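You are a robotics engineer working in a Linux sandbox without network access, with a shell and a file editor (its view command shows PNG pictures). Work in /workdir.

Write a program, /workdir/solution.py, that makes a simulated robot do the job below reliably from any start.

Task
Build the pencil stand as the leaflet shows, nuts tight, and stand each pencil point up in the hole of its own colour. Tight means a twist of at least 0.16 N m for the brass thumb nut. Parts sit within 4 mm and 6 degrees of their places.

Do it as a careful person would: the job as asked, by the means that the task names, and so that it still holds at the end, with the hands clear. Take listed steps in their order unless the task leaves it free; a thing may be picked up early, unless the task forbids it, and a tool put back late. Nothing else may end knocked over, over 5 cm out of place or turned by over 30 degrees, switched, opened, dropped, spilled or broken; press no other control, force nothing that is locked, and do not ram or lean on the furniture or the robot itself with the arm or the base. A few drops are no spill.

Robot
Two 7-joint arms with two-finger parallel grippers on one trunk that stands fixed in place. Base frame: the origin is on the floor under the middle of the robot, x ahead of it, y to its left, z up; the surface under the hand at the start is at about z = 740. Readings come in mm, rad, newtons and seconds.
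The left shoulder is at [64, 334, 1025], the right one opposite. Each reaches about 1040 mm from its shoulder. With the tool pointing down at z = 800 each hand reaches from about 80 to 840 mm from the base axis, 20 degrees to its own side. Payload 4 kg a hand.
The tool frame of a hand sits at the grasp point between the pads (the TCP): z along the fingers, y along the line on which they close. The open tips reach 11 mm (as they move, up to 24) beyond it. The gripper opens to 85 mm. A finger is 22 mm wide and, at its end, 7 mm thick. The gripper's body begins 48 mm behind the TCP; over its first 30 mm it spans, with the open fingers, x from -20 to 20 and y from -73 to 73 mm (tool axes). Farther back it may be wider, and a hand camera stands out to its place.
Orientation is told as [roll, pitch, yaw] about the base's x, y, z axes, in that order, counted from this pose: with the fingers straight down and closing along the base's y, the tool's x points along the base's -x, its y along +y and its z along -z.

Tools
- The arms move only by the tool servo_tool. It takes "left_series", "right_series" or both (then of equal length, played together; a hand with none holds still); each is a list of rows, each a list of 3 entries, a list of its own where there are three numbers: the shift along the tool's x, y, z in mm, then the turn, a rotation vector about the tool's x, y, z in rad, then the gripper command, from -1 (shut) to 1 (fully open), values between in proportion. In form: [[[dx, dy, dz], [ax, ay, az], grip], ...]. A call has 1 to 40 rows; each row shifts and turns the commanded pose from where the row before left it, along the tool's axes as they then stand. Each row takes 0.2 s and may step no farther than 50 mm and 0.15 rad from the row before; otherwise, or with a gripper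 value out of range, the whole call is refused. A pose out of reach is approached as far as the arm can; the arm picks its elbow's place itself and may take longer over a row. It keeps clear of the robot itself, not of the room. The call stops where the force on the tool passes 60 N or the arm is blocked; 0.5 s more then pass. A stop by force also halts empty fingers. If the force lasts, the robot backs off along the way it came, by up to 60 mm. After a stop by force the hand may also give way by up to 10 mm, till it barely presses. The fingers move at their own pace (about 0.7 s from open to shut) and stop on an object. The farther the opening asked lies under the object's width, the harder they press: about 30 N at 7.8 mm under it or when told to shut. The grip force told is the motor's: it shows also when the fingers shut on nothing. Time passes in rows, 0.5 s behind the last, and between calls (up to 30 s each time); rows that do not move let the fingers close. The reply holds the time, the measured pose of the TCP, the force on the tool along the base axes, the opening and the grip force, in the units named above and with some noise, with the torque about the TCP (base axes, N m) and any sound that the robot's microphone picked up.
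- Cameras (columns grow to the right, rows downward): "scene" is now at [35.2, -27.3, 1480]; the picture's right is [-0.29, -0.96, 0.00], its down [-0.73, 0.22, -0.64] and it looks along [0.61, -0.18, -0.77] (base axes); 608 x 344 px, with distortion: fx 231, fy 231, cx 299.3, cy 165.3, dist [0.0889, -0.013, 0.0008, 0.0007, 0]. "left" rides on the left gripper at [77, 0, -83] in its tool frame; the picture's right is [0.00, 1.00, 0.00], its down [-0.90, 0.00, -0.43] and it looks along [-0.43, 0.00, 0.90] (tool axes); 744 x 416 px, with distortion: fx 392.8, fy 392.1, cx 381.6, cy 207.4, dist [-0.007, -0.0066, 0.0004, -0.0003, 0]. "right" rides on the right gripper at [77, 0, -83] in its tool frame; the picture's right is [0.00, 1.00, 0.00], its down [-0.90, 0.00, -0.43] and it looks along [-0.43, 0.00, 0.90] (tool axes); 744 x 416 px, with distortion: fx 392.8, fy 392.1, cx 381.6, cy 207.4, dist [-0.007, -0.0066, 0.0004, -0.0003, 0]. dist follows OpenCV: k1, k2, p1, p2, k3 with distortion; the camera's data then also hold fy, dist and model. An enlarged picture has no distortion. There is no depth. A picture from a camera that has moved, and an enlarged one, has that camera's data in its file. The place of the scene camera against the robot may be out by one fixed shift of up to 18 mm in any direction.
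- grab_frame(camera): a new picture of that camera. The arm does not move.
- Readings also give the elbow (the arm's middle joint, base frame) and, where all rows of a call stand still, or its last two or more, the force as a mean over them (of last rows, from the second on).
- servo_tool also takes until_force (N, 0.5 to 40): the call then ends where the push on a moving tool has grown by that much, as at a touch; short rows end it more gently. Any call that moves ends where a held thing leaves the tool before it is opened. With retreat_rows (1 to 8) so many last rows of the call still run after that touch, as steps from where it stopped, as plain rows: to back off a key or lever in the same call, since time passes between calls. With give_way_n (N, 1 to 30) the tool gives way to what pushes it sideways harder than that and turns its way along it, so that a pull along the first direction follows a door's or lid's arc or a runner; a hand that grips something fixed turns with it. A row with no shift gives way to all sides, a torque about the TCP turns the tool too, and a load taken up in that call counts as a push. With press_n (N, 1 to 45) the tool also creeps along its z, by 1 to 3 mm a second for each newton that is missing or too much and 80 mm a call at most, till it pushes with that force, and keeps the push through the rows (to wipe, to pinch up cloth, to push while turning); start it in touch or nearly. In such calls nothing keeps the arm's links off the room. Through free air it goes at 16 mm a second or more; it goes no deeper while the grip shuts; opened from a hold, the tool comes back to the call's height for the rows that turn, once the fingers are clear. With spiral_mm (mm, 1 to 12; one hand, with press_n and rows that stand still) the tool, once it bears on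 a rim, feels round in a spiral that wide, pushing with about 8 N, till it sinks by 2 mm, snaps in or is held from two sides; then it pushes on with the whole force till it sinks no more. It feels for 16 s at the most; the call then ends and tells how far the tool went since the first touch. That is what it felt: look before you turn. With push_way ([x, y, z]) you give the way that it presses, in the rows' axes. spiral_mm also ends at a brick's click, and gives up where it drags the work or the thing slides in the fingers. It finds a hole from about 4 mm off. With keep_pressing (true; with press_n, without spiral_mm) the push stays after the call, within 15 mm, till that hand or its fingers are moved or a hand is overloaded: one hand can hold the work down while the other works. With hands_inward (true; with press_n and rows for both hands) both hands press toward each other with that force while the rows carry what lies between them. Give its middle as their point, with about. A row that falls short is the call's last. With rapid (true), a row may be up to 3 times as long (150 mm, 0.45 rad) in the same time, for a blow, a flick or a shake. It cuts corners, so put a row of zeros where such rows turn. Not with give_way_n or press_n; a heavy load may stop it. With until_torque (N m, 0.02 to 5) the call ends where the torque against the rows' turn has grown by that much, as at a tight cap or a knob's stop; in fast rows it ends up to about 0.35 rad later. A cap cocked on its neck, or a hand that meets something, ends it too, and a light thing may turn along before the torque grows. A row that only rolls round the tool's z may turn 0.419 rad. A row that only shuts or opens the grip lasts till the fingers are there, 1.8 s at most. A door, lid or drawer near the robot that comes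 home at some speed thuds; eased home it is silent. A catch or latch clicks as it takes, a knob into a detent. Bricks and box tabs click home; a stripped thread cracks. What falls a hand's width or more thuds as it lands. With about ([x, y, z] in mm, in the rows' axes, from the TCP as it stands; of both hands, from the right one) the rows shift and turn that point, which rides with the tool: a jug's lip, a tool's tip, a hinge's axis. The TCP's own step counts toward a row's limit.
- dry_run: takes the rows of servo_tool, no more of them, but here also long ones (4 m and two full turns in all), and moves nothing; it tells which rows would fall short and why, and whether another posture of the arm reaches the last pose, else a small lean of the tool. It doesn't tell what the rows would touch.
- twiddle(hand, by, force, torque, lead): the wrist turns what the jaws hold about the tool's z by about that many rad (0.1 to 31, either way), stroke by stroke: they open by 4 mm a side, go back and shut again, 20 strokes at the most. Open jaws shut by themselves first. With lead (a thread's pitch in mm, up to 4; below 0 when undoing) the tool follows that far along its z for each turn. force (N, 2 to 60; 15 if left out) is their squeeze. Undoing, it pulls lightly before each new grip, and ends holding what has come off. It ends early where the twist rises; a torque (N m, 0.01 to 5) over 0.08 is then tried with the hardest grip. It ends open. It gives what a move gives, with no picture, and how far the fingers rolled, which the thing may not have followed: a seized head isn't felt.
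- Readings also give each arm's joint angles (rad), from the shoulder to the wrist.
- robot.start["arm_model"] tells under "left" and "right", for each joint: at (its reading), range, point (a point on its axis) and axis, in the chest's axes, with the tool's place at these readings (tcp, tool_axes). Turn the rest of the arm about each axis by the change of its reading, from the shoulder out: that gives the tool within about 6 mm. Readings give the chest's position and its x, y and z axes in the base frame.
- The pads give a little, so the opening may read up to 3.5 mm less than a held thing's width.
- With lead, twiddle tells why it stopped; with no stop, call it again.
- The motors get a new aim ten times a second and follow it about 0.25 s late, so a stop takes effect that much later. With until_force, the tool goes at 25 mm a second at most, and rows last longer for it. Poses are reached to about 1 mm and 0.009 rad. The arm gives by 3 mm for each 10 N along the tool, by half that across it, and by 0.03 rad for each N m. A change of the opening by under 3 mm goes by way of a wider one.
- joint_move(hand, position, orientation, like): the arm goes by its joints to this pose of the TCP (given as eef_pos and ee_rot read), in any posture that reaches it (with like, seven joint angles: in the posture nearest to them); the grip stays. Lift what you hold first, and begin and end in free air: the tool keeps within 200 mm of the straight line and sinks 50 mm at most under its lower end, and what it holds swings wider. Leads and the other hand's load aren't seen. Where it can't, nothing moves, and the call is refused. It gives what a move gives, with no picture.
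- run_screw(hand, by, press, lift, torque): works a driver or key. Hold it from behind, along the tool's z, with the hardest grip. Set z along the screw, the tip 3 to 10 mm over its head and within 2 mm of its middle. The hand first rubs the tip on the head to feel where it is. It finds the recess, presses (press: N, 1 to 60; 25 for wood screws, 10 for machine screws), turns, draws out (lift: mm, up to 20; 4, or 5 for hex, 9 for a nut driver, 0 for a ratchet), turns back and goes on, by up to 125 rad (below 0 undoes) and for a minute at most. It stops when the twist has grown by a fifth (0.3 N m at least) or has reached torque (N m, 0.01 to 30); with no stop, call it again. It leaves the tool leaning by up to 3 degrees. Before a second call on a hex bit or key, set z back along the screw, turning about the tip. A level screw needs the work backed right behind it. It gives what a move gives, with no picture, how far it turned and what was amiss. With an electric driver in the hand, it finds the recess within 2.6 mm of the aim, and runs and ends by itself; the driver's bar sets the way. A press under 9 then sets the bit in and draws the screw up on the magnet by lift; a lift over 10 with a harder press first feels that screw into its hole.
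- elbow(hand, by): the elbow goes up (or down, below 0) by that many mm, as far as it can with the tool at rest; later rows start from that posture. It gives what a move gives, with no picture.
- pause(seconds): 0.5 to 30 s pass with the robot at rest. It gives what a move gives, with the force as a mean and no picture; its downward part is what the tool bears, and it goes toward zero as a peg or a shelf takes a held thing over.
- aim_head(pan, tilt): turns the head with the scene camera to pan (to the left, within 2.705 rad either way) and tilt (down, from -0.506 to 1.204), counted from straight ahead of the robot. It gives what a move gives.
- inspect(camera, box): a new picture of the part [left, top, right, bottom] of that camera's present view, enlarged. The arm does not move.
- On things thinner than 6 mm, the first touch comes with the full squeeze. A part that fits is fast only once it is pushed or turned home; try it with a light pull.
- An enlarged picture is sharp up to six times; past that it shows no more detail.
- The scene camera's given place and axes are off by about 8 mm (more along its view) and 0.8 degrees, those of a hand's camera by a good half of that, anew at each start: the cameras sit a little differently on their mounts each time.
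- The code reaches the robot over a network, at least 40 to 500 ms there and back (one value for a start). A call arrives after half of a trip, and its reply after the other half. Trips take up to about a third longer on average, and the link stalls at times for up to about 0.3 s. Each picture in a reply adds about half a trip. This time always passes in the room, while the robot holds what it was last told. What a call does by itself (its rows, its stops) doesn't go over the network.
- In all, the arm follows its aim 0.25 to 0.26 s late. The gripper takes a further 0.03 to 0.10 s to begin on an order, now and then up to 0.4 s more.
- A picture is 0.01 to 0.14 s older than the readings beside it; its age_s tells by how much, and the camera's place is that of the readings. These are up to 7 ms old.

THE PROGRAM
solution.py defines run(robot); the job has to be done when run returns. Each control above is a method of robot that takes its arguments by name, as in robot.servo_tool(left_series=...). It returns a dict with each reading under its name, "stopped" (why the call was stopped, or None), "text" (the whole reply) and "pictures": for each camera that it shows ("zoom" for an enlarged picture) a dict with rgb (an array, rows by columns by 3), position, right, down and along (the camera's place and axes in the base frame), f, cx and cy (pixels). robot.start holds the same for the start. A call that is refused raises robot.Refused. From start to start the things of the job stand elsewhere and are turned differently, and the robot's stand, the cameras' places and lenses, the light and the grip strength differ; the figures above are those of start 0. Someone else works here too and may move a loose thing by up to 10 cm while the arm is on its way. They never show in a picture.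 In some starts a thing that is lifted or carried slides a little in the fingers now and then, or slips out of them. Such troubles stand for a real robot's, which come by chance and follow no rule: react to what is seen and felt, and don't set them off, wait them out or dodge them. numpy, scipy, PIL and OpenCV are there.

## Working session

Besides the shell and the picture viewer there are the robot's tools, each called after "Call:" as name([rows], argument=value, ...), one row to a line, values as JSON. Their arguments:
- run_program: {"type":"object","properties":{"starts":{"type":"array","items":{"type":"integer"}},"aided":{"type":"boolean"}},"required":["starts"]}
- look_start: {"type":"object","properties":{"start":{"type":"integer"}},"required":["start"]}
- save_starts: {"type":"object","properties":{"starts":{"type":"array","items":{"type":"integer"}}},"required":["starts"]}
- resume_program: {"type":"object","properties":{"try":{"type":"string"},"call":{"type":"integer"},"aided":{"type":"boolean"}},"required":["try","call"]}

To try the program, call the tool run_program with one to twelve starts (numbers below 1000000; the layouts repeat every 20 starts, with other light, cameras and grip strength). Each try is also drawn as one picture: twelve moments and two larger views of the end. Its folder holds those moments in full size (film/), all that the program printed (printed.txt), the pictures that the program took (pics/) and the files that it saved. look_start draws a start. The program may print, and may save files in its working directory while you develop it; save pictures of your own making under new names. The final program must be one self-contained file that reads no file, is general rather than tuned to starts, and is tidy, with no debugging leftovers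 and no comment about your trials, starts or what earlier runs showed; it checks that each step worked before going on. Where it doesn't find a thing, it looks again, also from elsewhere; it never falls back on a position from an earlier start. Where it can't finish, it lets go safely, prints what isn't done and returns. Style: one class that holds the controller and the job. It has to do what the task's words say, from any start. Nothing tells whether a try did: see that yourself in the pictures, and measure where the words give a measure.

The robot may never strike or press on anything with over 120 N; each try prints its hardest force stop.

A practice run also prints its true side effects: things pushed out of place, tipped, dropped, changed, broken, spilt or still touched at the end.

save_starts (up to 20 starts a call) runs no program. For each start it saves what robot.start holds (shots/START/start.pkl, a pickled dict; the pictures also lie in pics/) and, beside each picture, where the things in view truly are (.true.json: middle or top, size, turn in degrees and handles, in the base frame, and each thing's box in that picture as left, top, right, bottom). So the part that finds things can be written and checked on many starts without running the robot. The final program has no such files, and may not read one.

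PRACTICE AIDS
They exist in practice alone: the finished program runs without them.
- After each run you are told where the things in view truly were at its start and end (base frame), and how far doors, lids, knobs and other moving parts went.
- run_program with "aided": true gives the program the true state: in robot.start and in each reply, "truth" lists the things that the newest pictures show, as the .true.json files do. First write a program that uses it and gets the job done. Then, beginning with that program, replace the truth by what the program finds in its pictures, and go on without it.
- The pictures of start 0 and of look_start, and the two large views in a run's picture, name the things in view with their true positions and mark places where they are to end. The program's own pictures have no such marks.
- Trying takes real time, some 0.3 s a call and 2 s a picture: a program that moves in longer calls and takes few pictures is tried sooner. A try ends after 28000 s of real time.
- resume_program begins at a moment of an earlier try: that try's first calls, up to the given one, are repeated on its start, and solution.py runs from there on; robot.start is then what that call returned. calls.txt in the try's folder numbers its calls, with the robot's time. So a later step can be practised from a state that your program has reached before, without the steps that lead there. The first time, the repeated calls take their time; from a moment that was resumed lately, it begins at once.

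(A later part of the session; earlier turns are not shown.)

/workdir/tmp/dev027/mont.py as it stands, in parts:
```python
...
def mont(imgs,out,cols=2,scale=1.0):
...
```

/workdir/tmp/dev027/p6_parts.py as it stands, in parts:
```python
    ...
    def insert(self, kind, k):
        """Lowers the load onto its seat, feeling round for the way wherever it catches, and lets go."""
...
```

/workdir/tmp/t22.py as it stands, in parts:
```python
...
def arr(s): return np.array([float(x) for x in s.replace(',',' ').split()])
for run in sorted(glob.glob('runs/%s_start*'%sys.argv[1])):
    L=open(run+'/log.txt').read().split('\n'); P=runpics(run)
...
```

Call:
run_program(starts=[74,75,76,77,78,79,80,81,82,83,84,85])

```text
start 74: the program ran to its end; ended at 1818 s after 639 calls; force stops 0; side effects: none; picture: runs/027_start74/film.png
truly, at the start (base frame, mm): stone stand base middle [502.0, -199.0, 786.0], turned 86.0 degrees; walnut spacer middle [494.0, 117.0, 765.0], turned 86.0 degrees; walnut spacer middle [446.0, 25.0, 765.0], turned 159.0 degrees; walnut spacer middle [633.0, -198.0, 765.0], turned 161.0 degrees; colour wheel ring middle [638.0, 160.0, 764.0], turned -15.0 degrees; teal brush cup middle [768.0, -178.0, 782.0], turned 2.0 degrees; signal red pencil middle [677.0, -530.0, 760.0], turned -177.0 degrees; bright orange pencil middle [672.0, -405.0, 760.0], turned -177.0 degrees; canary yellow pencil middle [686.0, -604.0, 760.0], turned 3.0 degrees; meadow green pencil middle [673.0, -455.0, 760.0], turned -177.0 degrees; lake teal pencil middle [669.0, -355.0, 760.0], turned -177.0 degrees; true blue pencil middle [683.0, -554.0, 760.0], turned 3.0 degrees; royal purple pencil middle [674.0, -480.0, 760.0], turned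 -177.0 degrees; lotus pink pencil middle [685.0, -629.0, 760.0], turned -177.0 degrees; chalk white pencil middle [676.0, -429.0, 760.0], turned -177.0 degrees; mist grey pencil middle [680.0, -579.0, 760.0], turned -177.0 degrees
truly, at the end (base frame, mm): stone stand base middle [504.0, -199.0, 786.0], turned 85.0 degrees; walnut spacer middle [481.0, -172.0, 791.0], turned -45.0 degrees; walnut spacer middle [492.0, -232.0, 791.0], turned 120.0 degrees; walnut spacer middle [539.0, -193.0, 791.0], turned 167.0 degrees; colour wheel ring middle [504.0, -199.0, 820.0], turned -155.0 degrees; teal brush cup middle [503.0, -199.0, 808.0], turned 7.0 degrees; signal red pencil middle [528.0, -249.0, 843.0], turned 143.0 degrees; bright orange pencil middle [499.0, -254.0, 843.0], turned 84.0 degrees; canary yellow pencil middle [472.0, -244.0, 843.0], turned -77.0 degrees; meadow green pencil middle [454.0, -222.0, 843.0], turned 121.0 degrees; lake teal pencil middle [448.0, -194.0, 843.0], turned -126.0 degrees; true blue pencil middle [458.0, -167.0, 843.0], turned 16.0 degrees; royal purple pencil middle [480.0, -148.0, 843.0], turned 167.0 degrees; lotus pink pencil middle [508.0, -142.0, 843.0], turned 148.0 degrees; chalk white pencil middle [536.0, -153.0, 843.0], turned 122.0 degrees; mist grey pencil middle [555.0, -175.0, 843.0], turned 75.0 degrees
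Trouble with spacer 3: the spacer slipped out of the right hand.
24 1818.2 639

start 75: the program ran to its end; ended at 1969 s after 765 calls; force stops 0; side effects: none; picture: runs/027_start75/film.png
truly, at the start (base frame, mm): stone stand base middle [670.0, -212.0, 786.0], turned 87.0 degrees; walnut spacer middle [458.0, -184.0, 765.0], turned 58.0 degrees; walnut spacer middle [455.0, -109.0, 765.0], turned 44.0 degrees; walnut spacer middle [451.0, -17.0, 765.0], turned -45.0 degrees; colour wheel ring middle [588.0, 160.0, 764.0], turned -15.0 degrees; teal brush cup middle [655.0, -117.0, 776.0], turned -49.0 degrees; signal red pencil middle [606.0, -532.0, 760.0], turned 174.0 degrees; bright orange pencil middle [621.0, -408.0, 760.0], turned 174.0 degrees; canary yellow pencil middle [603.0, -608.0, 760.0], turned -6.0 degrees; meadow green pencil middle [614.0, -458.0, 760.0], turned 174.0 degrees; lake teal pencil middle [626.0, -359.0, 760.0], turned 174.0 degrees; true blue pencil middle [608.0, -558.0, 760.0], turned -6.0 degrees; royal purple pencil middle [611.0, -483.0, 760.0], turned 174.0 degrees; lotus pink pencil middle [598.0, -632.0, 760.0], turned 174.0 degrees; chalk white pencil middle [621.0, -433.0, 760.0], turned 174.0 degrees; mist grey pencil middle [601.0, -582.0, 760.0], turned 174.0 degrees
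truly, at the end (base frame, mm): stone stand base middle [670.0, -212.0, 786.0], turned 86.0 degrees; walnut spacer middle [705.0, -205.0, 791.0], turned 44.0 degrees; walnut spacer middle [659.0, -246.0, 791.0], turned 34.0 degrees; walnut spacer middle [647.0, -185.0, 791.0], turned 153.0 degrees; colour wheel ring middle [670.0, -211.0, 820.0], turned -154.0 degrees; teal brush cup middle [670.0, -212.0, 808.0], turned -162.0 degrees; signal red pencil middle [694.0, -262.0, 843.0], turned 177.0 degrees; bright orange pencil middle [666.0, -268.0, 843.0], turned -165.0 degrees; canary yellow pencil middle [638.0, -258.0, 843.0], turned -59.0 degrees; meadow green pencil middle [619.0, -236.0, 843.0], turned 75.0 degrees; lake teal pencil middle [614.0, -208.0, 843.0], turned -126.0 degrees; true blue pencil middle [623.0, -181.0, 843.0], turned 15.0 degrees; royal purple pencil middle [645.0, -161.0, 843.0], turned 165.0 degrees; lotus pink pencil middle [673.0, -156.0, 843.0], turned 130.0 degrees; chalk white pencil middle [701.0, -165.0, 843.0], turned 129.0 degrees; mist grey pencil middle [720.0, -187.0, 843.0], turned 76.0 degrees
Trouble with spacer 3: the spacer slipped out of the right hand.
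Trouble with nut 1: the nut slipped out of the right hand.
24 1969.0 765

start 76: the program ran to its end; ended at 1713 s after 717 calls; force stops 0; side effects: none; picture: runs/027_start76/film.png
truly, at the start (base frame, mm): stone stand base middle [626.0, -209.0, 786.0], turned -85.0 degrees; walnut spacer middle [778.0, -226.0, 765.0], turned 72.0 degrees; walnut spacer middle [510.0, -76.0, 765.0], turned -142.0 degrees; walnut spacer middle [766.0, -58.0, 765.0], turned -51.0 degrees; colour wheel ring middle [638.0, 160.0, 764.0], turned -15.0 degrees; teal brush cup middle [489.0, 100.0, 782.0], turned 81.0 degrees; signal red pencil middle [639.0, -511.0, 760.0], turned 178.0 degrees; bright orange pencil middle [646.0, -386.0, 760.0], turned 178.0 degrees; canary yellow pencil middle [641.0, -586.0, 760.0], turned -2.0 degrees; meadow green pencil middle [642.0, -436.0, 760.0], turned 178.0 degrees; lake teal pencil middle [648.0, -336.0, 760.0], turned 178.0 degrees; true blue pencil middle [643.0, -536.0, 760.0], turned -2.0 degrees; royal purple pencil middle [641.0, -461.0, 760.0], turned 178.0 degrees; lotus pink pencil middle [638.0, -611.0, 760.0], turned 178.0 degrees; chalk white pencil middle [647.0, -411.0, 760.0], turned 178.0 degrees; mist grey pencil middle [638.0, -561.0, 760.0], turned 178.0 degrees
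truly, at the end (base frame, mm): stone stand base middle [626.0, -212.0, 786.0], turned -87.0 degrees; walnut spacer middle [652.0, -236.0, 791.0], turned 75.0 degrees; walnut spacer middle [592.0, -223.0, 791.0], turned -154.0 degrees; walnut spacer middle [633.0, -177.0, 791.0], turned -48.0 degrees; colour wheel ring middle [625.0, -212.0, 820.0], turned 153.0 degrees; teal brush cup middle [625.0, -212.0, 808.0], turned 38.0 degrees; signal red pencil middle [600.0, -262.0, 843.0], turned 110.0 degrees; bright orange pencil middle [579.0, -243.0, 843.0], turned -22.0 degrees; canary yellow pencil middle [569.0, -215.0, 843.0], turned 34.0 degrees; meadow green pencil middle [576.0, -187.0, 843.0], turned -178.0 degrees; lake teal pencil middle [595.0, -166.0, 843.0], turned 170.0 degrees; true blue pencil middle [622.0, -156.0, 843.0], turned -46.0 degrees; royal purple pencil middle [651.0, -162.0, 843.0], turned 128.0 degrees; lotus pink pencil middle [672.0, -181.0, 843.0], turned 87.0 degrees; chalk white pencil middle [681.0, -209.0, 843.0], turned -128.0 degrees; mist grey pencil middle [675.0, -237.0, 843.0], turned 174.0 degrees
24 1713.2 717

start 77: the program ran to its end; ended at 1800 s after 647 calls; force stops 0; side effects: none; picture: runs/027_start77/film.png
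truly, at the start (base frame, mm): stone stand base middle [573.0, -174.0, 786.0], turned -87.0 degrees; walnut spacer middle [688.0, -206.0, 765.0], turned -66.0 degrees; walnut spacer middle [733.0, -98.0, 765.0], turned -44.0 degrees; walnut spacer middle [434.0, -99.0, 765.0], turned 173.0 degrees; colour wheel ring middle [608.0, 158.0, 764.0], turned -20.0 degrees; teal brush cup middle [554.0, -53.0, 790.0], turned 76.0 degrees; signal red pencil middle [638.0, -503.0, 760.0], turned -173.0 degrees; bright orange pencil middle [625.0, -379.0, 760.0], turned -173.0 degrees; canary yellow pencil middle [651.0, -577.0, 760.0], turned 7.0 degrees; meadow green pencil middle [629.0, -428.0, 760.0], turned -173.0 degrees; lake teal pencil middle [619.0, -329.0, 760.0], turned -173.0 degrees; true blue pencil middle [645.0, -527.0, 760.0], turned 7.0 degrees; royal purple pencil middle [632.0, -453.0, 760.0], turned -173.0 degrees; lotus pink pencil middle [652.0, -602.0, 760.0], turned -173.0 degrees; chalk white pencil middle [630.0, -403.0, 760.0], turned -173.0 degrees; mist grey pencil middle [644.0, -552.0, 760.0], turned -173.0 degrees
truly, at the end (base frame, mm): stone stand base middle [573.0, -174.0, 786.0], turned -86.0 degrees; walnut spacer middle [600.0, -198.0, 791.0], turned -57.0 degrees; walnut spacer middle [580.0, -139.0, 791.0], turned -47.0 degrees; walnut spacer middle [539.0, -185.0, 791.0], turned 158.0 degrees; colour wheel ring middle [574.0, -174.0, 820.0], turned 34.0 degrees; teal brush cup middle [573.0, -173.0, 808.0], turned 66.0 degrees; signal red pencil middle [542.0, -127.0, 844.0], turned -174.0 degrees; bright orange pencil middle [569.0, -118.0, 844.0], turned -147.0 degrees; canary yellow pencil middle [598.0, -123.0, 843.0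], turned -73.0 degrees; meadow green pencil middle [619.0, -143.0, 843.0], turned 94.0 degrees; lake teal pencil middle [629.0, -170.0, 843.0], turned -113.0 degrees; true blue pencil middle [623.0, -198.0, 843.0], turned 1.0 degrees; royal purple pencil middle [605.0, -221.0, 843.0], turned 168.0 degrees; lotus pink pencil middle [577.0, -230.0, 844.0], turned 152.0 degrees; chalk white pencil middle [548.0, -224.0, 844.0], turned -177.0 degrees; mist grey pencil middle [527.0, -204.0, 844.0], turned 157.0 degrees
24 1799.6 647

start 78: the program ran to its end; ended at 2727 s after 918 calls; force stops 0; side effects: none; picture: runs/027_start78/film.png
truly, at the start (base frame, mm): stone stand base middle [577.0, -210.0, 786.0], turned -94.0 degrees; walnut spacer middle [641.0, -87.0, 765.0], turned -6.0 degrees; walnut spacer middle [412.0, 21.0, 765.0], turned -92.0 degrees; walnut spacer middle [696.0, -81.0, 765.0], turned 92.0 degrees; colour wheel ring middle [585.0, 199.0, 764.0], turned -17.0 degrees; teal brush cup middle [611.0, 68.0, 790.0], turned 139.0 degrees; signal red pencil middle [612.0, -510.0, 760.0], turned -174.0 degrees; bright orange pencil middle [600.0, -386.0, 760.0], turned -174.0 degrees; canary yellow pencil middle [625.0, -584.0, 760.0], turned 6.0 degrees; meadow green pencil middle [604.0, -436.0, 760.0], turned -174.0 degrees; lake teal pencil middle [594.0, -336.0, 760.0], turned -174.0 degrees; true blue pencil middle [619.0, -535.0, 760.0], turned 6.0 degrees; royal purple pencil middle [607.0, -461.0, 760.0], turned -174.0 degrees; lotus pink pencil middle [625.0, -609.0, 760.0], turned -174.0 degrees; chalk white pencil middle [605.0, -410.0, 760.0], turned -174.0 degrees; mist grey pencil middle [618.0, -560.0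, 760.0], turned -174.0 degrees
truly, at the end (base frame, mm): stone stand base middle [577.0, -210.0, 786.0], turned -94.0 degrees; walnut spacer middle [589.0, -177.0, 791.0], turned -2.0 degrees; walnut spacer middle [543.0, -217.0, 791.0], turned -123.0 degrees; walnut spacer middle [601.0, -237.0, 791.0], turned 78.0 degrees; colour wheel ring middle [577.0, -211.0, 820.0], turned 146.0 degrees; teal brush cup middle [578.0, -210.0, 808.0], turned 119.0 degrees; signal red pencil middle [546.0, -257.0, 843.0], turned 77.0 degrees; bright orange pencil middle [527.0, -235.0, 843.0], turned 74.0 degrees; canary yellow pencil middle [521.0, -207.0, 843.0], turned 18.0 degrees; meadow green pencil middle [530.0, -179.0, 843.0], turned -168.0 degrees; lake teal pencil middle [552.0, -160.0, 843.0], turned -163.0 degrees; true blue pencil middle [581.0, -154.0, 843.0], turned -33.0 degrees; royal purple pencil middle [608.0, -164.0, 843.0], turned 51.0 degrees; lotus pink pencil middle [628.0, -186.0, 843.0], turned 74.0 degrees; chalk white pencil middle [633.0, -215.0, 843.0], turned -104.0 degrees; mist grey pencil middle [624.0, -242.0, 843.0], turned -158.0 degrees
Trouble with nut 1: the nut slipped out of the right hand.
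Trouble with nut 1: a finger touched something beside the nut.
Trouble with nut 1: the nut is not where it was.
Trouble with nut 1: the nut slipped out of the right hand.
Trouble with nut 1: the nut has moved.
Trouble with nut 1: the nut slipped out of the right hand.
Trouble with nut 3: the nut slipped out of the right hand.
24 2726.9 918

start 79: the program ran to its end; ended at 1578 s after 626 calls; force stops 0; side effects: none; picture: runs/027_start79/film.png
truly, at the start (base frame, mm): stone stand base middle [564.0, -239.0, 786.0], turned -85.0 degrees; walnut spacer middle [536.0, 13.0, 773.0], turned 117.0 degrees; walnut spacer middle [538.0, -83.0, 773.0], turned -28.0 degrees; walnut spacer middle [401.0, -33.0, 765.0], turned -83.0 degrees; colour wheel ring middle [620.0, 134.0, 764.0], turned -14.0 degrees; teal brush cup middle [584.0, -18.0, 790.0], turned -174.0 degrees; signal red pencil middle [621.0, -574.0, 760.0], turned -168.0 degrees; bright orange pencil middle [597.0, -451.0, 760.0], turned -168.0 degrees; canary yellow pencil middle [641.0, -646.0, 760.0], turned 12.0 degrees; meadow green pencil middle [605.0, -501.0, 760.0], turned -168.0 degrees; lake teal pencil middle [586.0, -402.0, 760.0], turned -168.0 degrees; true blue pencil middle [630.0, -597.0, 760.0], turned 12.0 degrees; royal purple pencil middle [610.0, -525.0, 760.0], turned -168.0 degrees; lotus pink pencil middle [644.0, -671.0, 760.0], turned -168.0 degrees; chalk white pencil middle [604.0, -475.0, 760.0], turned -168.0 degrees; mist grey pencil middle [631.0, -623.0, 760.0], turned -168.0 degrees
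truly, at the end (base frame, mm): stone stand base middle [564.0, -238.0, 786.0], turned -85.0 degrees; walnut spacer middle [531.0, -251.0, 791.0], turned 127.0 degrees; walnut spacer middle [592.0, -261.0, 791.0], turned -59.0 degrees; colour wheel ring middle [564.0, -238.0, 820.0], turned 36.0 degrees; teal brush cup middle [563.0, -237.0, 808.0], turned 174.0 degrees; signal red pencil middle [531.0, -193.0, 844.0], turned 9.0 degrees; bright orange pencil middle [558.0, -182.0, 843.0], turned 158.0 degrees; canary yellow pencil middle [587.0, -187.0, 843.0], turned -59.0 degrees; meadow green pencil middle [609.0, -205.0, 843.0], turned 45.0 degrees; lake teal pencil middle [620.0, -232.0, 843.0], turned -130.0 degrees; true blue pencil middle [615.0, -261.0, 843.0], turned 10.0 degrees; royal purple pencil middle [597.0, -284.0, 843.0], turned 175.0 degrees; lotus pink pencil middle [569.0, -293.0, 844.0], turned 162.0 degrees; chalk white pencil middle [542.0, -289.0, 843.0], turned 115.0 degrees; mist grey pencil middle [519.0, -271.0, 843.0], turned 112.0 degrees; coal black pencil middle [508.0, -244.0, 843.0], turned 79.0 degrees
Trouble with nut 2: the nut is not where it was.
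24 1577.5 626

start 80: the program ran to its end; ended at 1721 s after 686 calls; force stops 0; side effects: none; picture: runs/027_start80/film.png
truly, at the start (base frame, mm): stone stand base middle [612.0, -211.0, 786.0], turned -90.0 degrees; walnut spacer middle [656.0, 45.0, 773.0], turned 45.0 degrees; walnut spacer middle [766.0, -34.0, 765.0], turned -28.0 degrees; walnut spacer middle [650.0, -94.0, 765.0], turned -180.0 degrees; colour wheel ring middle [630.0, 168.0, 764.0], turned -15.0 degrees; teal brush cup middle [796.0, 99.0, 782.0], turned 91.0 degrees; signal red pencil middle [681.0, -507.0, 760.0], turned 175.0 degrees; bright orange pencil middle [694.0, -383.0, 760.0], turned 175.0 degrees; canary yellow pencil middle [679.0, -582.0, 760.0], turned -5.0 degrees; meadow green pencil middle [688.0, -433.0, 760.0], turned 175.0 degrees; lake teal pencil middle [699.0, -333.0, 760.0], turned 175.0 degrees; true blue pencil middle [683.0, -533.0, 760.0], turned -5.0 degrees; royal purple pencil middle [686.0, -458.0, 760.0], turned 175.0 degrees; lotus pink pencil middle [675.0, -607.0, 760.0], turned 175.0 degrees; chalk white pencil middle [694.0, -408.0, 760.0], turned 175.0 degrees; mist grey pencil middle [677.0, -557.0, 760.0], turned 175.0 degrees
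truly, at the end (base frame, mm): stone stand base middle [613.0, -211.0, 786.0], turned -90.0 degrees; walnut spacer middle [622.0, -177.0, 791.0], turned 44.0 degrees; walnut spacer middle [580.0, -220.0, 791.0], turned -55.0 degrees; walnut spacer middle [638.0, -237.0, 791.0], turned 167.0 degrees; colour wheel ring middle [613.0, -211.0, 820.0], turned 150.0 degrees; teal brush cup middle [612.0, -209.0, 808.0], turned 72.0 degrees; signal red pencil middle [585.0, -260.0, 843.0], turned 75.0 degrees; bright orange pencil middle [565.0, -239.0, 843.0], turned 84.0 degrees; canary yellow pencil middle [557.0, -210.0, 843.0], turned 56.0 degrees; meadow green pencil middle [565.0, -183.0, 843.0], turned -139.0 degrees; lake teal pencil middle [586.0, -163.0, 843.0], turned -1.0 degrees; true blue pencil middle [613.0, -154.0, 843.0], turned -37.0 degrees; royal purple pencil middle [641.0, -162.0, 843.0], turned 117.0 degrees; lotus pink pencil middle [662.0, -183.0, 843.0], turned 72.0 degrees; chalk white pencil middle [669.0, -210.0, 843.0], turned -127.0 degrees; mist grey pencil middle [662.0, -239.0, 843.0], turned -152.0 degrees
Trouble with nut 2: the nut has moved.
Trouble with nut 2: the nut is not where it was.
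24 1721.4 686

start 81: the program ran to its end; ended at 2136 s after 864 calls; force stops 0; side effects: none; picture: runs/027_start81/film.png
truly, at the start (base frame, mm): stone stand base middle [649.0, -204.0, 786.0], turned 175.0 degrees; walnut spacer middle [471.0, -41.0, 748.0], turned -80.0 degrees; walnut spacer middle [549.0, 1.0, 773.0], turned -136.0 degrees; walnut spacer middle [580.0, -68.0, 773.0], turned -17.0 degrees; colour wheel ring middle [589.0, 162.0, 764.0], turned -15.0 degrees; teal brush cup middle [433.0, 80.0, 782.0], turned -147.0 degrees; signal red pencil middle [600.0, -524.0, 760.0], turned 178.0 degrees; bright orange pencil middle [606.0, -400.0, 760.0], turned 178.0 degrees; canary yellow pencil middle [601.0, -600.0, 760.0], turned -2.0 degrees; meadow green pencil middle [602.0, -450.0, 760.0], turned 178.0 degrees; lake teal pencil middle [607.0, -350.0, 760.0], turned 178.0 degrees; true blue pencil middle [603.0, -550.0, 760.0], turned -2.0 degrees; royal purple pencil middle [601.0, -475.0, 760.0], turned 178.0 degrees; lotus pink pencil middle [598.0, -624.0, 760.0], turned 178.0 degrees; chalk white pencil middle [607.0, -425.0, 760.0], turned 178.0 degrees; mist grey pencil middle [598.0, -574.0, 760.0], turned 178.0 degrees
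truly, at the end (base frame, mm): stone stand base middle [652.0, -204.0, 786.0], turned 174.0 degrees; walnut spacer middle [646.0, -169.0, 791.0], turned 152.0 degrees; walnut spacer middle [624.0, -226.0, 791.0], turned -151.0 degrees; walnut spacer middle [685.0, -217.0, 791.0], turned -41.0 degrees; colour wheel ring middle [652.0, -204.0, 820.0], turned 54.0 degrees; teal brush cup middle [653.0, -205.0, 808.0], turned 176.0 degrees; signal red pencil middle [607.0, -171.0, 843.0], turned -172.0 degrees; bright orange pencil middle [629.0, -153.0, 844.0], turned 174.0 degrees; canary yellow pencil middle [657.0, -148.0, 844.0], turned 149.0 degrees; meadow green pencil middle [685.0, -159.0, 843.0], turned 87.0 degrees; lake teal pencil middle [703.0, -181.0, 843.0], turned 62.0 degrees; true blue pencil middle [708.0, -210.0, 843.0], turned 56.0 degrees; royal purple pencil middle [697.0, -237.0, 844.0], turned -102.0 degrees; lotus pink pencil middle [676.0, -254.0, 843.0], turned 169.0 degrees; chalk white pencil middle [646.0, -259.0, 843.0], turned 122.0 degrees; mist grey pencil middle [620.0, -249.0, 843.0], turned 126.0 degrees
Trouble with nut 1: the nut did not take its thread.
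Trouble with nut 1: the nut is not where it was.
Trouble with nut 3: the nut is not where it was.
Trouble with nut 3: the nut has moved.
24 2135.8 864

start 82: the program ran to its end; ended at 1767 s after 684 calls; force stops 0; side effects: none; picture: runs/027_start82/film.png
truly, at the start (base frame, mm): stone stand base middle [579.0, -179.0, 786.0], turned -87.0 degrees; walnut spacer middle [470.0, 153.0, 765.0], turned -121.0 degrees; walnut spacer middle [750.0, -9.0, 765.0], turned 2.0 degrees; walnut spacer middle [707.0, -120.0, 765.0], turned -72.0 degrees; colour wheel ring middle [588.0, 160.0, 764.0], turned -15.0 degrees; teal brush cup middle [713.0, 53.0, 782.0], turned 94.0 degrees; signal red pencil middle [606.0, -495.0, 760.0], turned -178.0 degrees; bright orange pencil middle [603.0, -371.0, 760.0], turned -178.0 degrees; canary yellow pencil middle [613.0, -570.0, 760.0], turned 2.0 degrees; meadow green pencil middle [603.0, -421.0, 760.0], turned -178.0 degrees; lake teal pencil middle [600.0, -321.0, 760.0], turned -178.0 degrees; true blue pencil middle [611.0, -520.0, 760.0], turned 2.0 degrees; royal purple pencil middle [604.0, -446.0, 760.0], turned -178.0 degrees; lotus pink pencil middle [612.0, -595.0, 760.0], turned -178.0 degrees; chalk white pencil middle [606.0, -395.0, 760.0], turned -178.0 degrees; mist grey pencil middle [608.0, -545.0, 760.0], turned -178.0 degrees
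truly, at the end (base frame, mm): stone stand base middle [579.0, -180.0, 786.0], turned -87.0 degrees; walnut spacer middle [586.0, -145.0, 791.0], turned -138.0 degrees; walnut spacer middle [545.0, -191.0, 791.0], turned -49.0 degrees; walnut spacer middle [605.0, -204.0, 791.0], turned -83.0 degrees; colour wheel ring middle [579.0, -180.0, 820.0], turned 33.0 degrees; teal brush cup middle [577.0, -181.0, 808.0], turned 75.0 degrees; signal red pencil middle [548.0, -133.0, 843.0], turned 170.0 degrees; bright orange pencil middle [576.0, -125.0, 843.0], turned 166.0 degrees; canary yellow pencil middle [604.0, -131.0, 843.0], turned -54.0 degrees; meadow green pencil middle [626.0, -150.0, 843.0], turned 90.0 degrees; lake teal pencil middle [635.0, -177.0, 843.0], turned -11.0 degrees; true blue pencil middle [629.0, -205.0, 843.0], turned 35.0 degrees; royal purple pencil middle [609.0, -228.0, 843.0], turned 130.0 degrees; lotus pink pencil middle [582.0, -236.0, 843.0], turned 160.0 degrees; chalk white pencil middle [553.0, -230.0, 843.0], turned 130.0 degrees; mist grey pencil middle [531.0, -211.0, 843.0], turned 67.0 degrees
Trouble with the green pencil: the pencil has moved.
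24 1767.0 684

start 83: the program ran to its end; ended at 1684 s after 590 calls; force stops 0; side effects: none; picture: runs/027_start83/film.png
truly, at the start (base frame, mm): stone stand base middle [507.0, -203.0, 786.0], turned -177.0 degrees; walnut spacer middle [715.0, 103.0, 765.0], turned -39.0 degrees; walnut spacer middle [717.0, -19.0, 765.0], turned 72.0 degrees; walnut spacer middle [552.0, 34.0, 773.0], turned 19.0 degrees; colour wheel ring middle [589.0, 155.0, 764.0], turned -19.0 degrees; teal brush cup middle [636.0, -140.0, 782.0], turned -97.0 degrees; signal red pencil middle [596.0, -495.0, 760.0], turned 179.0 degrees; bright orange pencil middle [600.0, -370.0, 760.0], turned 179.0 degrees; canary yellow pencil middle [599.0, -570.0, 760.0], turned -1.0 degrees; meadow green pencil middle [597.0, -420.0, 760.0], turned 179.0 degrees; lake teal pencil middle [600.0, -320.0, 760.0], turned 179.0 degrees; true blue pencil middle [600.0, -520.0, 760.0], turned -1.0 degrees; royal purple pencil middle [597.0, -445.0, 760.0], turned 179.0 degrees; lotus pink pencil middle [597.0, -595.0, 760.0], turned 179.0 degrees; chalk white pencil middle [601.0, -395.0, 760.0], turned 179.0 degrees; mist grey pencil middle [595.0, -545.0, 760.0], turned 179.0 degrees
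truly, at the end (base frame, mm): stone stand base middle [507.0, -204.0, 786.0], turned -177.0 degrees; walnut spacer middle [496.0, -170.0, 791.0], turned -51.0 degrees; walnut spacer middle [483.0, -231.0, 791.0], turned 65.0 degrees; walnut spacer middle [542.0, -211.0, 791.0], turned -8.0 degrees; colour wheel ring middle [508.0, -204.0, 820.0], turned 63.0 degrees; teal brush cup middle [507.0, -204.0, 808.0], turned -87.0 degrees; signal red pencil middle [457.0, -179.0, 843.0], turned -172.0 degrees; bright orange pencil middle [477.0, -157.0, 843.0], turned 175.0 degrees; canary yellow pencil middle [504.0, -148.0, 843.0], turned -35.0 degrees; meadow green pencil middle [533.0, -154.0, 843.0], turned 110.0 degrees; lake teal pencil middle [554.0, -174.0, 843.0], turned 100.0 degrees; true blue pencil middle [564.0, -201.0, 844.0], turned 117.0 degrees; royal purple pencil middle [558.0, -230.0, 843.0], turned -166.0 degrees; lotus pink pencil middle [538.0, -251.0, 843.0], turned 163.0 degrees; chalk white pencil middle [511.0, -260.0, 843.0], turned 149.0 degrees; mist grey pencil middle [482.0, -254.0, 844.0], turned 174.0 degrees
24 1683.8 590

start 84: the program ran to its end; ended at 1663 s after 672 calls; force stops 0; side effects: none; picture: runs/027_start84/film.png
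truly, at the start (base frame, mm): stone stand base middle [563.0, -197.0, 786.0], turned -83.0 degrees; walnut spacer middle [675.0, -59.0, 773.0], turned 15.0 degrees; walnut spacer middle [705.0, -132.0, 765.0], turned -97.0 degrees; walnut spacer middle [716.0, 134.0, 765.0], turned -48.0 degrees; colour wheel ring middle [588.0, 160.0, 764.0], turned -15.0 degrees; teal brush cup middle [730.0, 22.0, 760.0], turned 87.0 degrees; signal red pencil middle [589.0, -529.0, 760.0], turned 175.0 degrees; bright orange pencil middle [602.0, -405.0, 760.0], turned 175.0 degrees; canary yellow pencil middle [587.0, -604.0, 760.0], turned -5.0 degrees; meadow green pencil middle [596.0, -454.0, 760.0], turned 175.0 degrees; lake teal pencil middle [606.0, -355.0, 760.0], turned 175.0 degrees; true blue pencil middle [591.0, -554.0, 760.0], turned -5.0 degrees; royal purple pencil middle [593.0, -479.0, 760.0], turned 175.0 degrees; lotus pink pencil middle [583.0, -629.0, 760.0], turned 175.0 degrees; chalk white pencil middle [602.0, -430.0, 760.0], turned 175.0 degrees; mist grey pencil middle [585.0, -579.0, 760.0], turned 175.0 degrees
truly, at the end (base frame, mm): stone stand base middle [565.0, -198.0, 786.0], turned -85.0 degrees; walnut spacer middle [532.0, -211.0, 791.0], turned 1.0 degrees; walnut spacer middle [592.0, -221.0, 791.0], turned -104.0 degrees; walnut spacer middle [571.0, -164.0, 791.0], turned -73.0 degrees; colour wheel ring middle [565.0, -198.0, 820.0], turned 34.0 degrees; teal brush cup middle [566.0, -199.0, 808.0], turned -37.0 degrees; signal red pencil middle [533.0, -152.0, 844.0], turned -148.0 degrees; bright orange pencil middle [561.0, -143.0, 843.0], turned -154.0 degrees; canary yellow pencil middle [589.0, -148.0, 844.0], turned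 178.0 degrees; meadow green pencil middle [611.0, -167.0, 843.0], turned 144.0 degrees; lake teal pencil middle [621.0, -194.0, 843.0], turned 70.0 degrees; true blue pencil middle [615.0, -223.0, 844.0], turned 87.0 degrees; royal purple pencil middle [596.0, -245.0, 843.0], turned 180.0 degrees; lotus pink pencil middle [569.0, -254.0, 843.0], turned 157.0 degrees; chalk white pencil middle [540.0, -249.0, 843.0], turned 125.0 degrees; mist grey pencil middle [518.0, -230.0, 843.0], turned -90.0 degrees
24 1662.4 672

start 85: the program ran to its end; ended at 1646 s after 635 calls; force stops 0; side effects: none; picture: runs/027_start85/film.png
truly, at the start (base frame, mm): stone stand base middle [616.0, -190.0, 786.0], turned -82.0 degrees; walnut spacer middle [475.0, -90.0, 765.0], turned -94.0 degrees; walnut spacer middle [412.0, 108.0, 765.0], turned -49.0 degrees; walnut spacer middle [618.0, -53.0, 773.0], turned 107.0 degrees; colour wheel ring middle [596.0, 160.0, 764.0], turned -15.0 degrees; teal brush cup middle [488.0, -202.0, 782.0], turned 53.0 degrees; signal red pencil middle [603.0, -522.0, 760.0], turned 166.0 degrees; bright orange pencil middle [636.0, -402.0, 760.0], turned 166.0 degrees; canary yellow pencil middle [588.0, -596.0, 760.0], turned -14.0 degrees; meadow green pencil middle [621.0, -450.0, 760.0], turned 166.0 degrees; lake teal pencil middle [648.0, -353.0, 760.0], turned 166.0 degrees; true blue pencil middle [600.0, -548.0, 760.0], turned -14.0 degrees; royal purple pencil middle [615.0, -474.0, 760.0], turned 166.0 degrees; lotus pink pencil middle [580.0, -620.0, 760.0], turned 166.0 degrees; chalk white pencil middle [631.0, -426.0, 760.0], turned 166.0 degrees; mist grey pencil middle [590.0, -571.0, 760.0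], turned 166.0 degrees
truly, at the end (base frame, mm): stone stand base middle [615.0, -190.0, 786.0], turned -81.0 degrees; walnut spacer middle [582.0, -204.0, 791.0], turned -104.0 degrees; walnut spacer middle [620.0, -154.0, 791.0], turned -94.0 degrees; walnut spacer middle [644.0, -211.0, 791.0], turned 79.0 degrees; colour wheel ring middle [615.0, -189.0, 820.0], turned 39.0 degrees; teal brush cup middle [616.0, -190.0, 808.0], turned 53.0 degrees; signal red pencil middle [580.0, -146.0, 844.0], turned -114.0 degrees; bright orange pencil middle [607.0, -135.0, 843.0], turned 162.0 degrees; canary yellow pencil middle [636.0, -137.0, 843.0], turned -73.0 degrees; meadow green pencil middle [659.0, -155.0, 843.0], turned 82.0 degrees; lake teal pencil middle [670.0, -181.0, 843.0], turned -109.0 degrees; true blue pencil middle [667.0, -210.0, 844.0], turned -89.0 degrees; royal purple pencil middle [650.0, -233.0, 843.0], turned 163.0 degrees; lotus pink pencil middle [623.0, -245.0, 843.0], turned 170.0 degrees; chalk white pencil middle [594.0, -242.0, 843.0], turned 83.0 degrees; mist grey pencil middle [571.0, -224.0, 843.0], turned 73.0 degrees
24 1645.8 635
```

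```bash
cd /workdir; cp solution.py tmp/solution_027.py; ls runs/027_start74 runs/027_start74/film | head -80; ls runs/027_start74/pics | tail -5; cat dev/mont.py
```

```text
runs/027_start74:
calls.txt
film
film.png
log.txt
pics
printed.txt
solution.py
state.pkl
state_121.pkl
state_139.pkl
state_163.pkl
state_189.pkl
state_238.pkl
state_25.pkl
state_259.pkl
state_303.pkl
state_333.pkl
state_362.pkl
state_392.pkl
state_422.pkl
state_44.pkl
state_454.pkl
state_483.pkl
state_514.pkl
state_543.pkl
state_574.pkl
state_603.pkl
state_632.pkl
state_65.pkl

runs/027_start74/film:
00_0s.png
01_44s.png
02_87s.png
03_134s.png
04_196s.png
05_265s.png
06_443s.png
07_654s.png
08_1026s.png
09_1413s.png
10_1569s.png
11_1818s.png
677_zoom.png
688_zoom.json
688_zoom.png
690_zoom.json
690_zoom.png
import sys,pickle,numpy as np,cv2
def mont(imgs,out,cols=2,scale=1.0):
    h=max(i.shape[0] for i in imgs); w=max(i.shape[1] for i in imgs)
    rows=(len(imgs)+cols-1)//cols
    W=np.zeros((rows*h,cols*w,3),np.uint8)
    for k,i in enumerate(imgs):
        if i.ndim==2: i=np.dstack([i]*3)
        W[(k//cols)*h:(k//cols)*h+i.shape[0],(k%cols)*w:(k%cols)*w+i.shape[1]]=i
    if scale!=1: W=cv2.resize(W,None,fx=scale,fy=scale,interpolation=cv2.INTER_AREA if scale<1 else cv2.INTER_CUBIC)
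    cv2.imwrite(out,W[...,::-1])
if __name__=='__main__':
    S=pickle.load(open(sys.argv[1],'rb'))
    tags=sys.argv[2].split(',')
    mont([s['rgb'] for s in S if s['tag'] in tags],'tmp/m.png',int(sys.argv[3]) if len(sys.argv)>3 else 2,float(sys.argv[4]) if len(sys.argv)>4 else 1)
```

View /workdir/runs/027_start74/film.png

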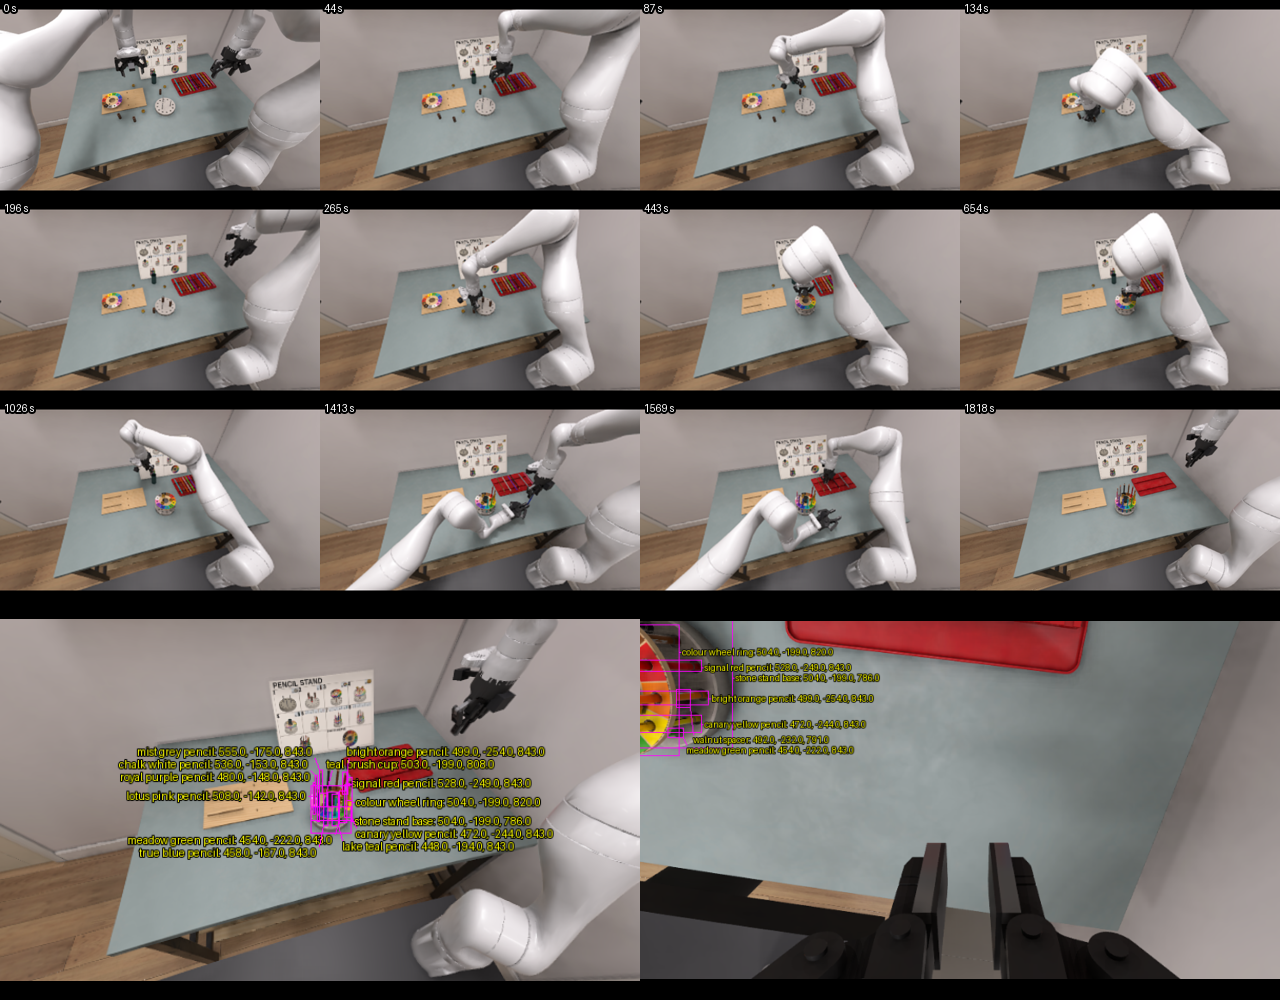

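```bash
cd /workdir; cat > tmp/ends.py <<'EOF'
import sys, glob, os, cv2, numpy as np
sys.path.insert(0, 'dev')
from mont import mont
run = sys.argv[1]
dirs = sorted(glob.glob('runs/%s_start*' % run), key=lambda d: int(d.split('start')[1]))
for part, sel in enumerate((dirs[:6], dirs[6:])):
    ims = []
    for d in sel:
        z = sorted(glob.glob(d + '/pics/*_zoom.png'), key=lambda f: int(os.path.basename(f).split('_')[0]))[-2:]
        for f in z:
            im = cv2.imread(f)[..., ::-1]
            h, w = im.shape[:2]
            im = np.ascontiguousarray(im[:, (w - h) // 2:(w + h) // 2])
            im = cv2.resize(im, (440, 440))
            cv2.putText(im, d.split('start')[1], (5, 25), 0, 0.9, (255, 255, 0), 2)
            ims.append(im)
    if ims: mont(ims, 'tmp/ends%d.png' % part, 4, 1)
EOF
python3 tmp/ends.py 027; ls tmp/*leaf* 2>/dev/null; ls -t tmp/*.png | head -40
```

```text
tmp/leaf.png
tmp/ends1.png
tmp/ends0.png
tmp/m2.png
tmp/m.png
tmp/m1.png
tmp/scenes.png
tmp/leaf.png
tmp/scenes3.png
tmp/scenes2.png
tmp/scenes1.png
tmp/scenes0.png
```

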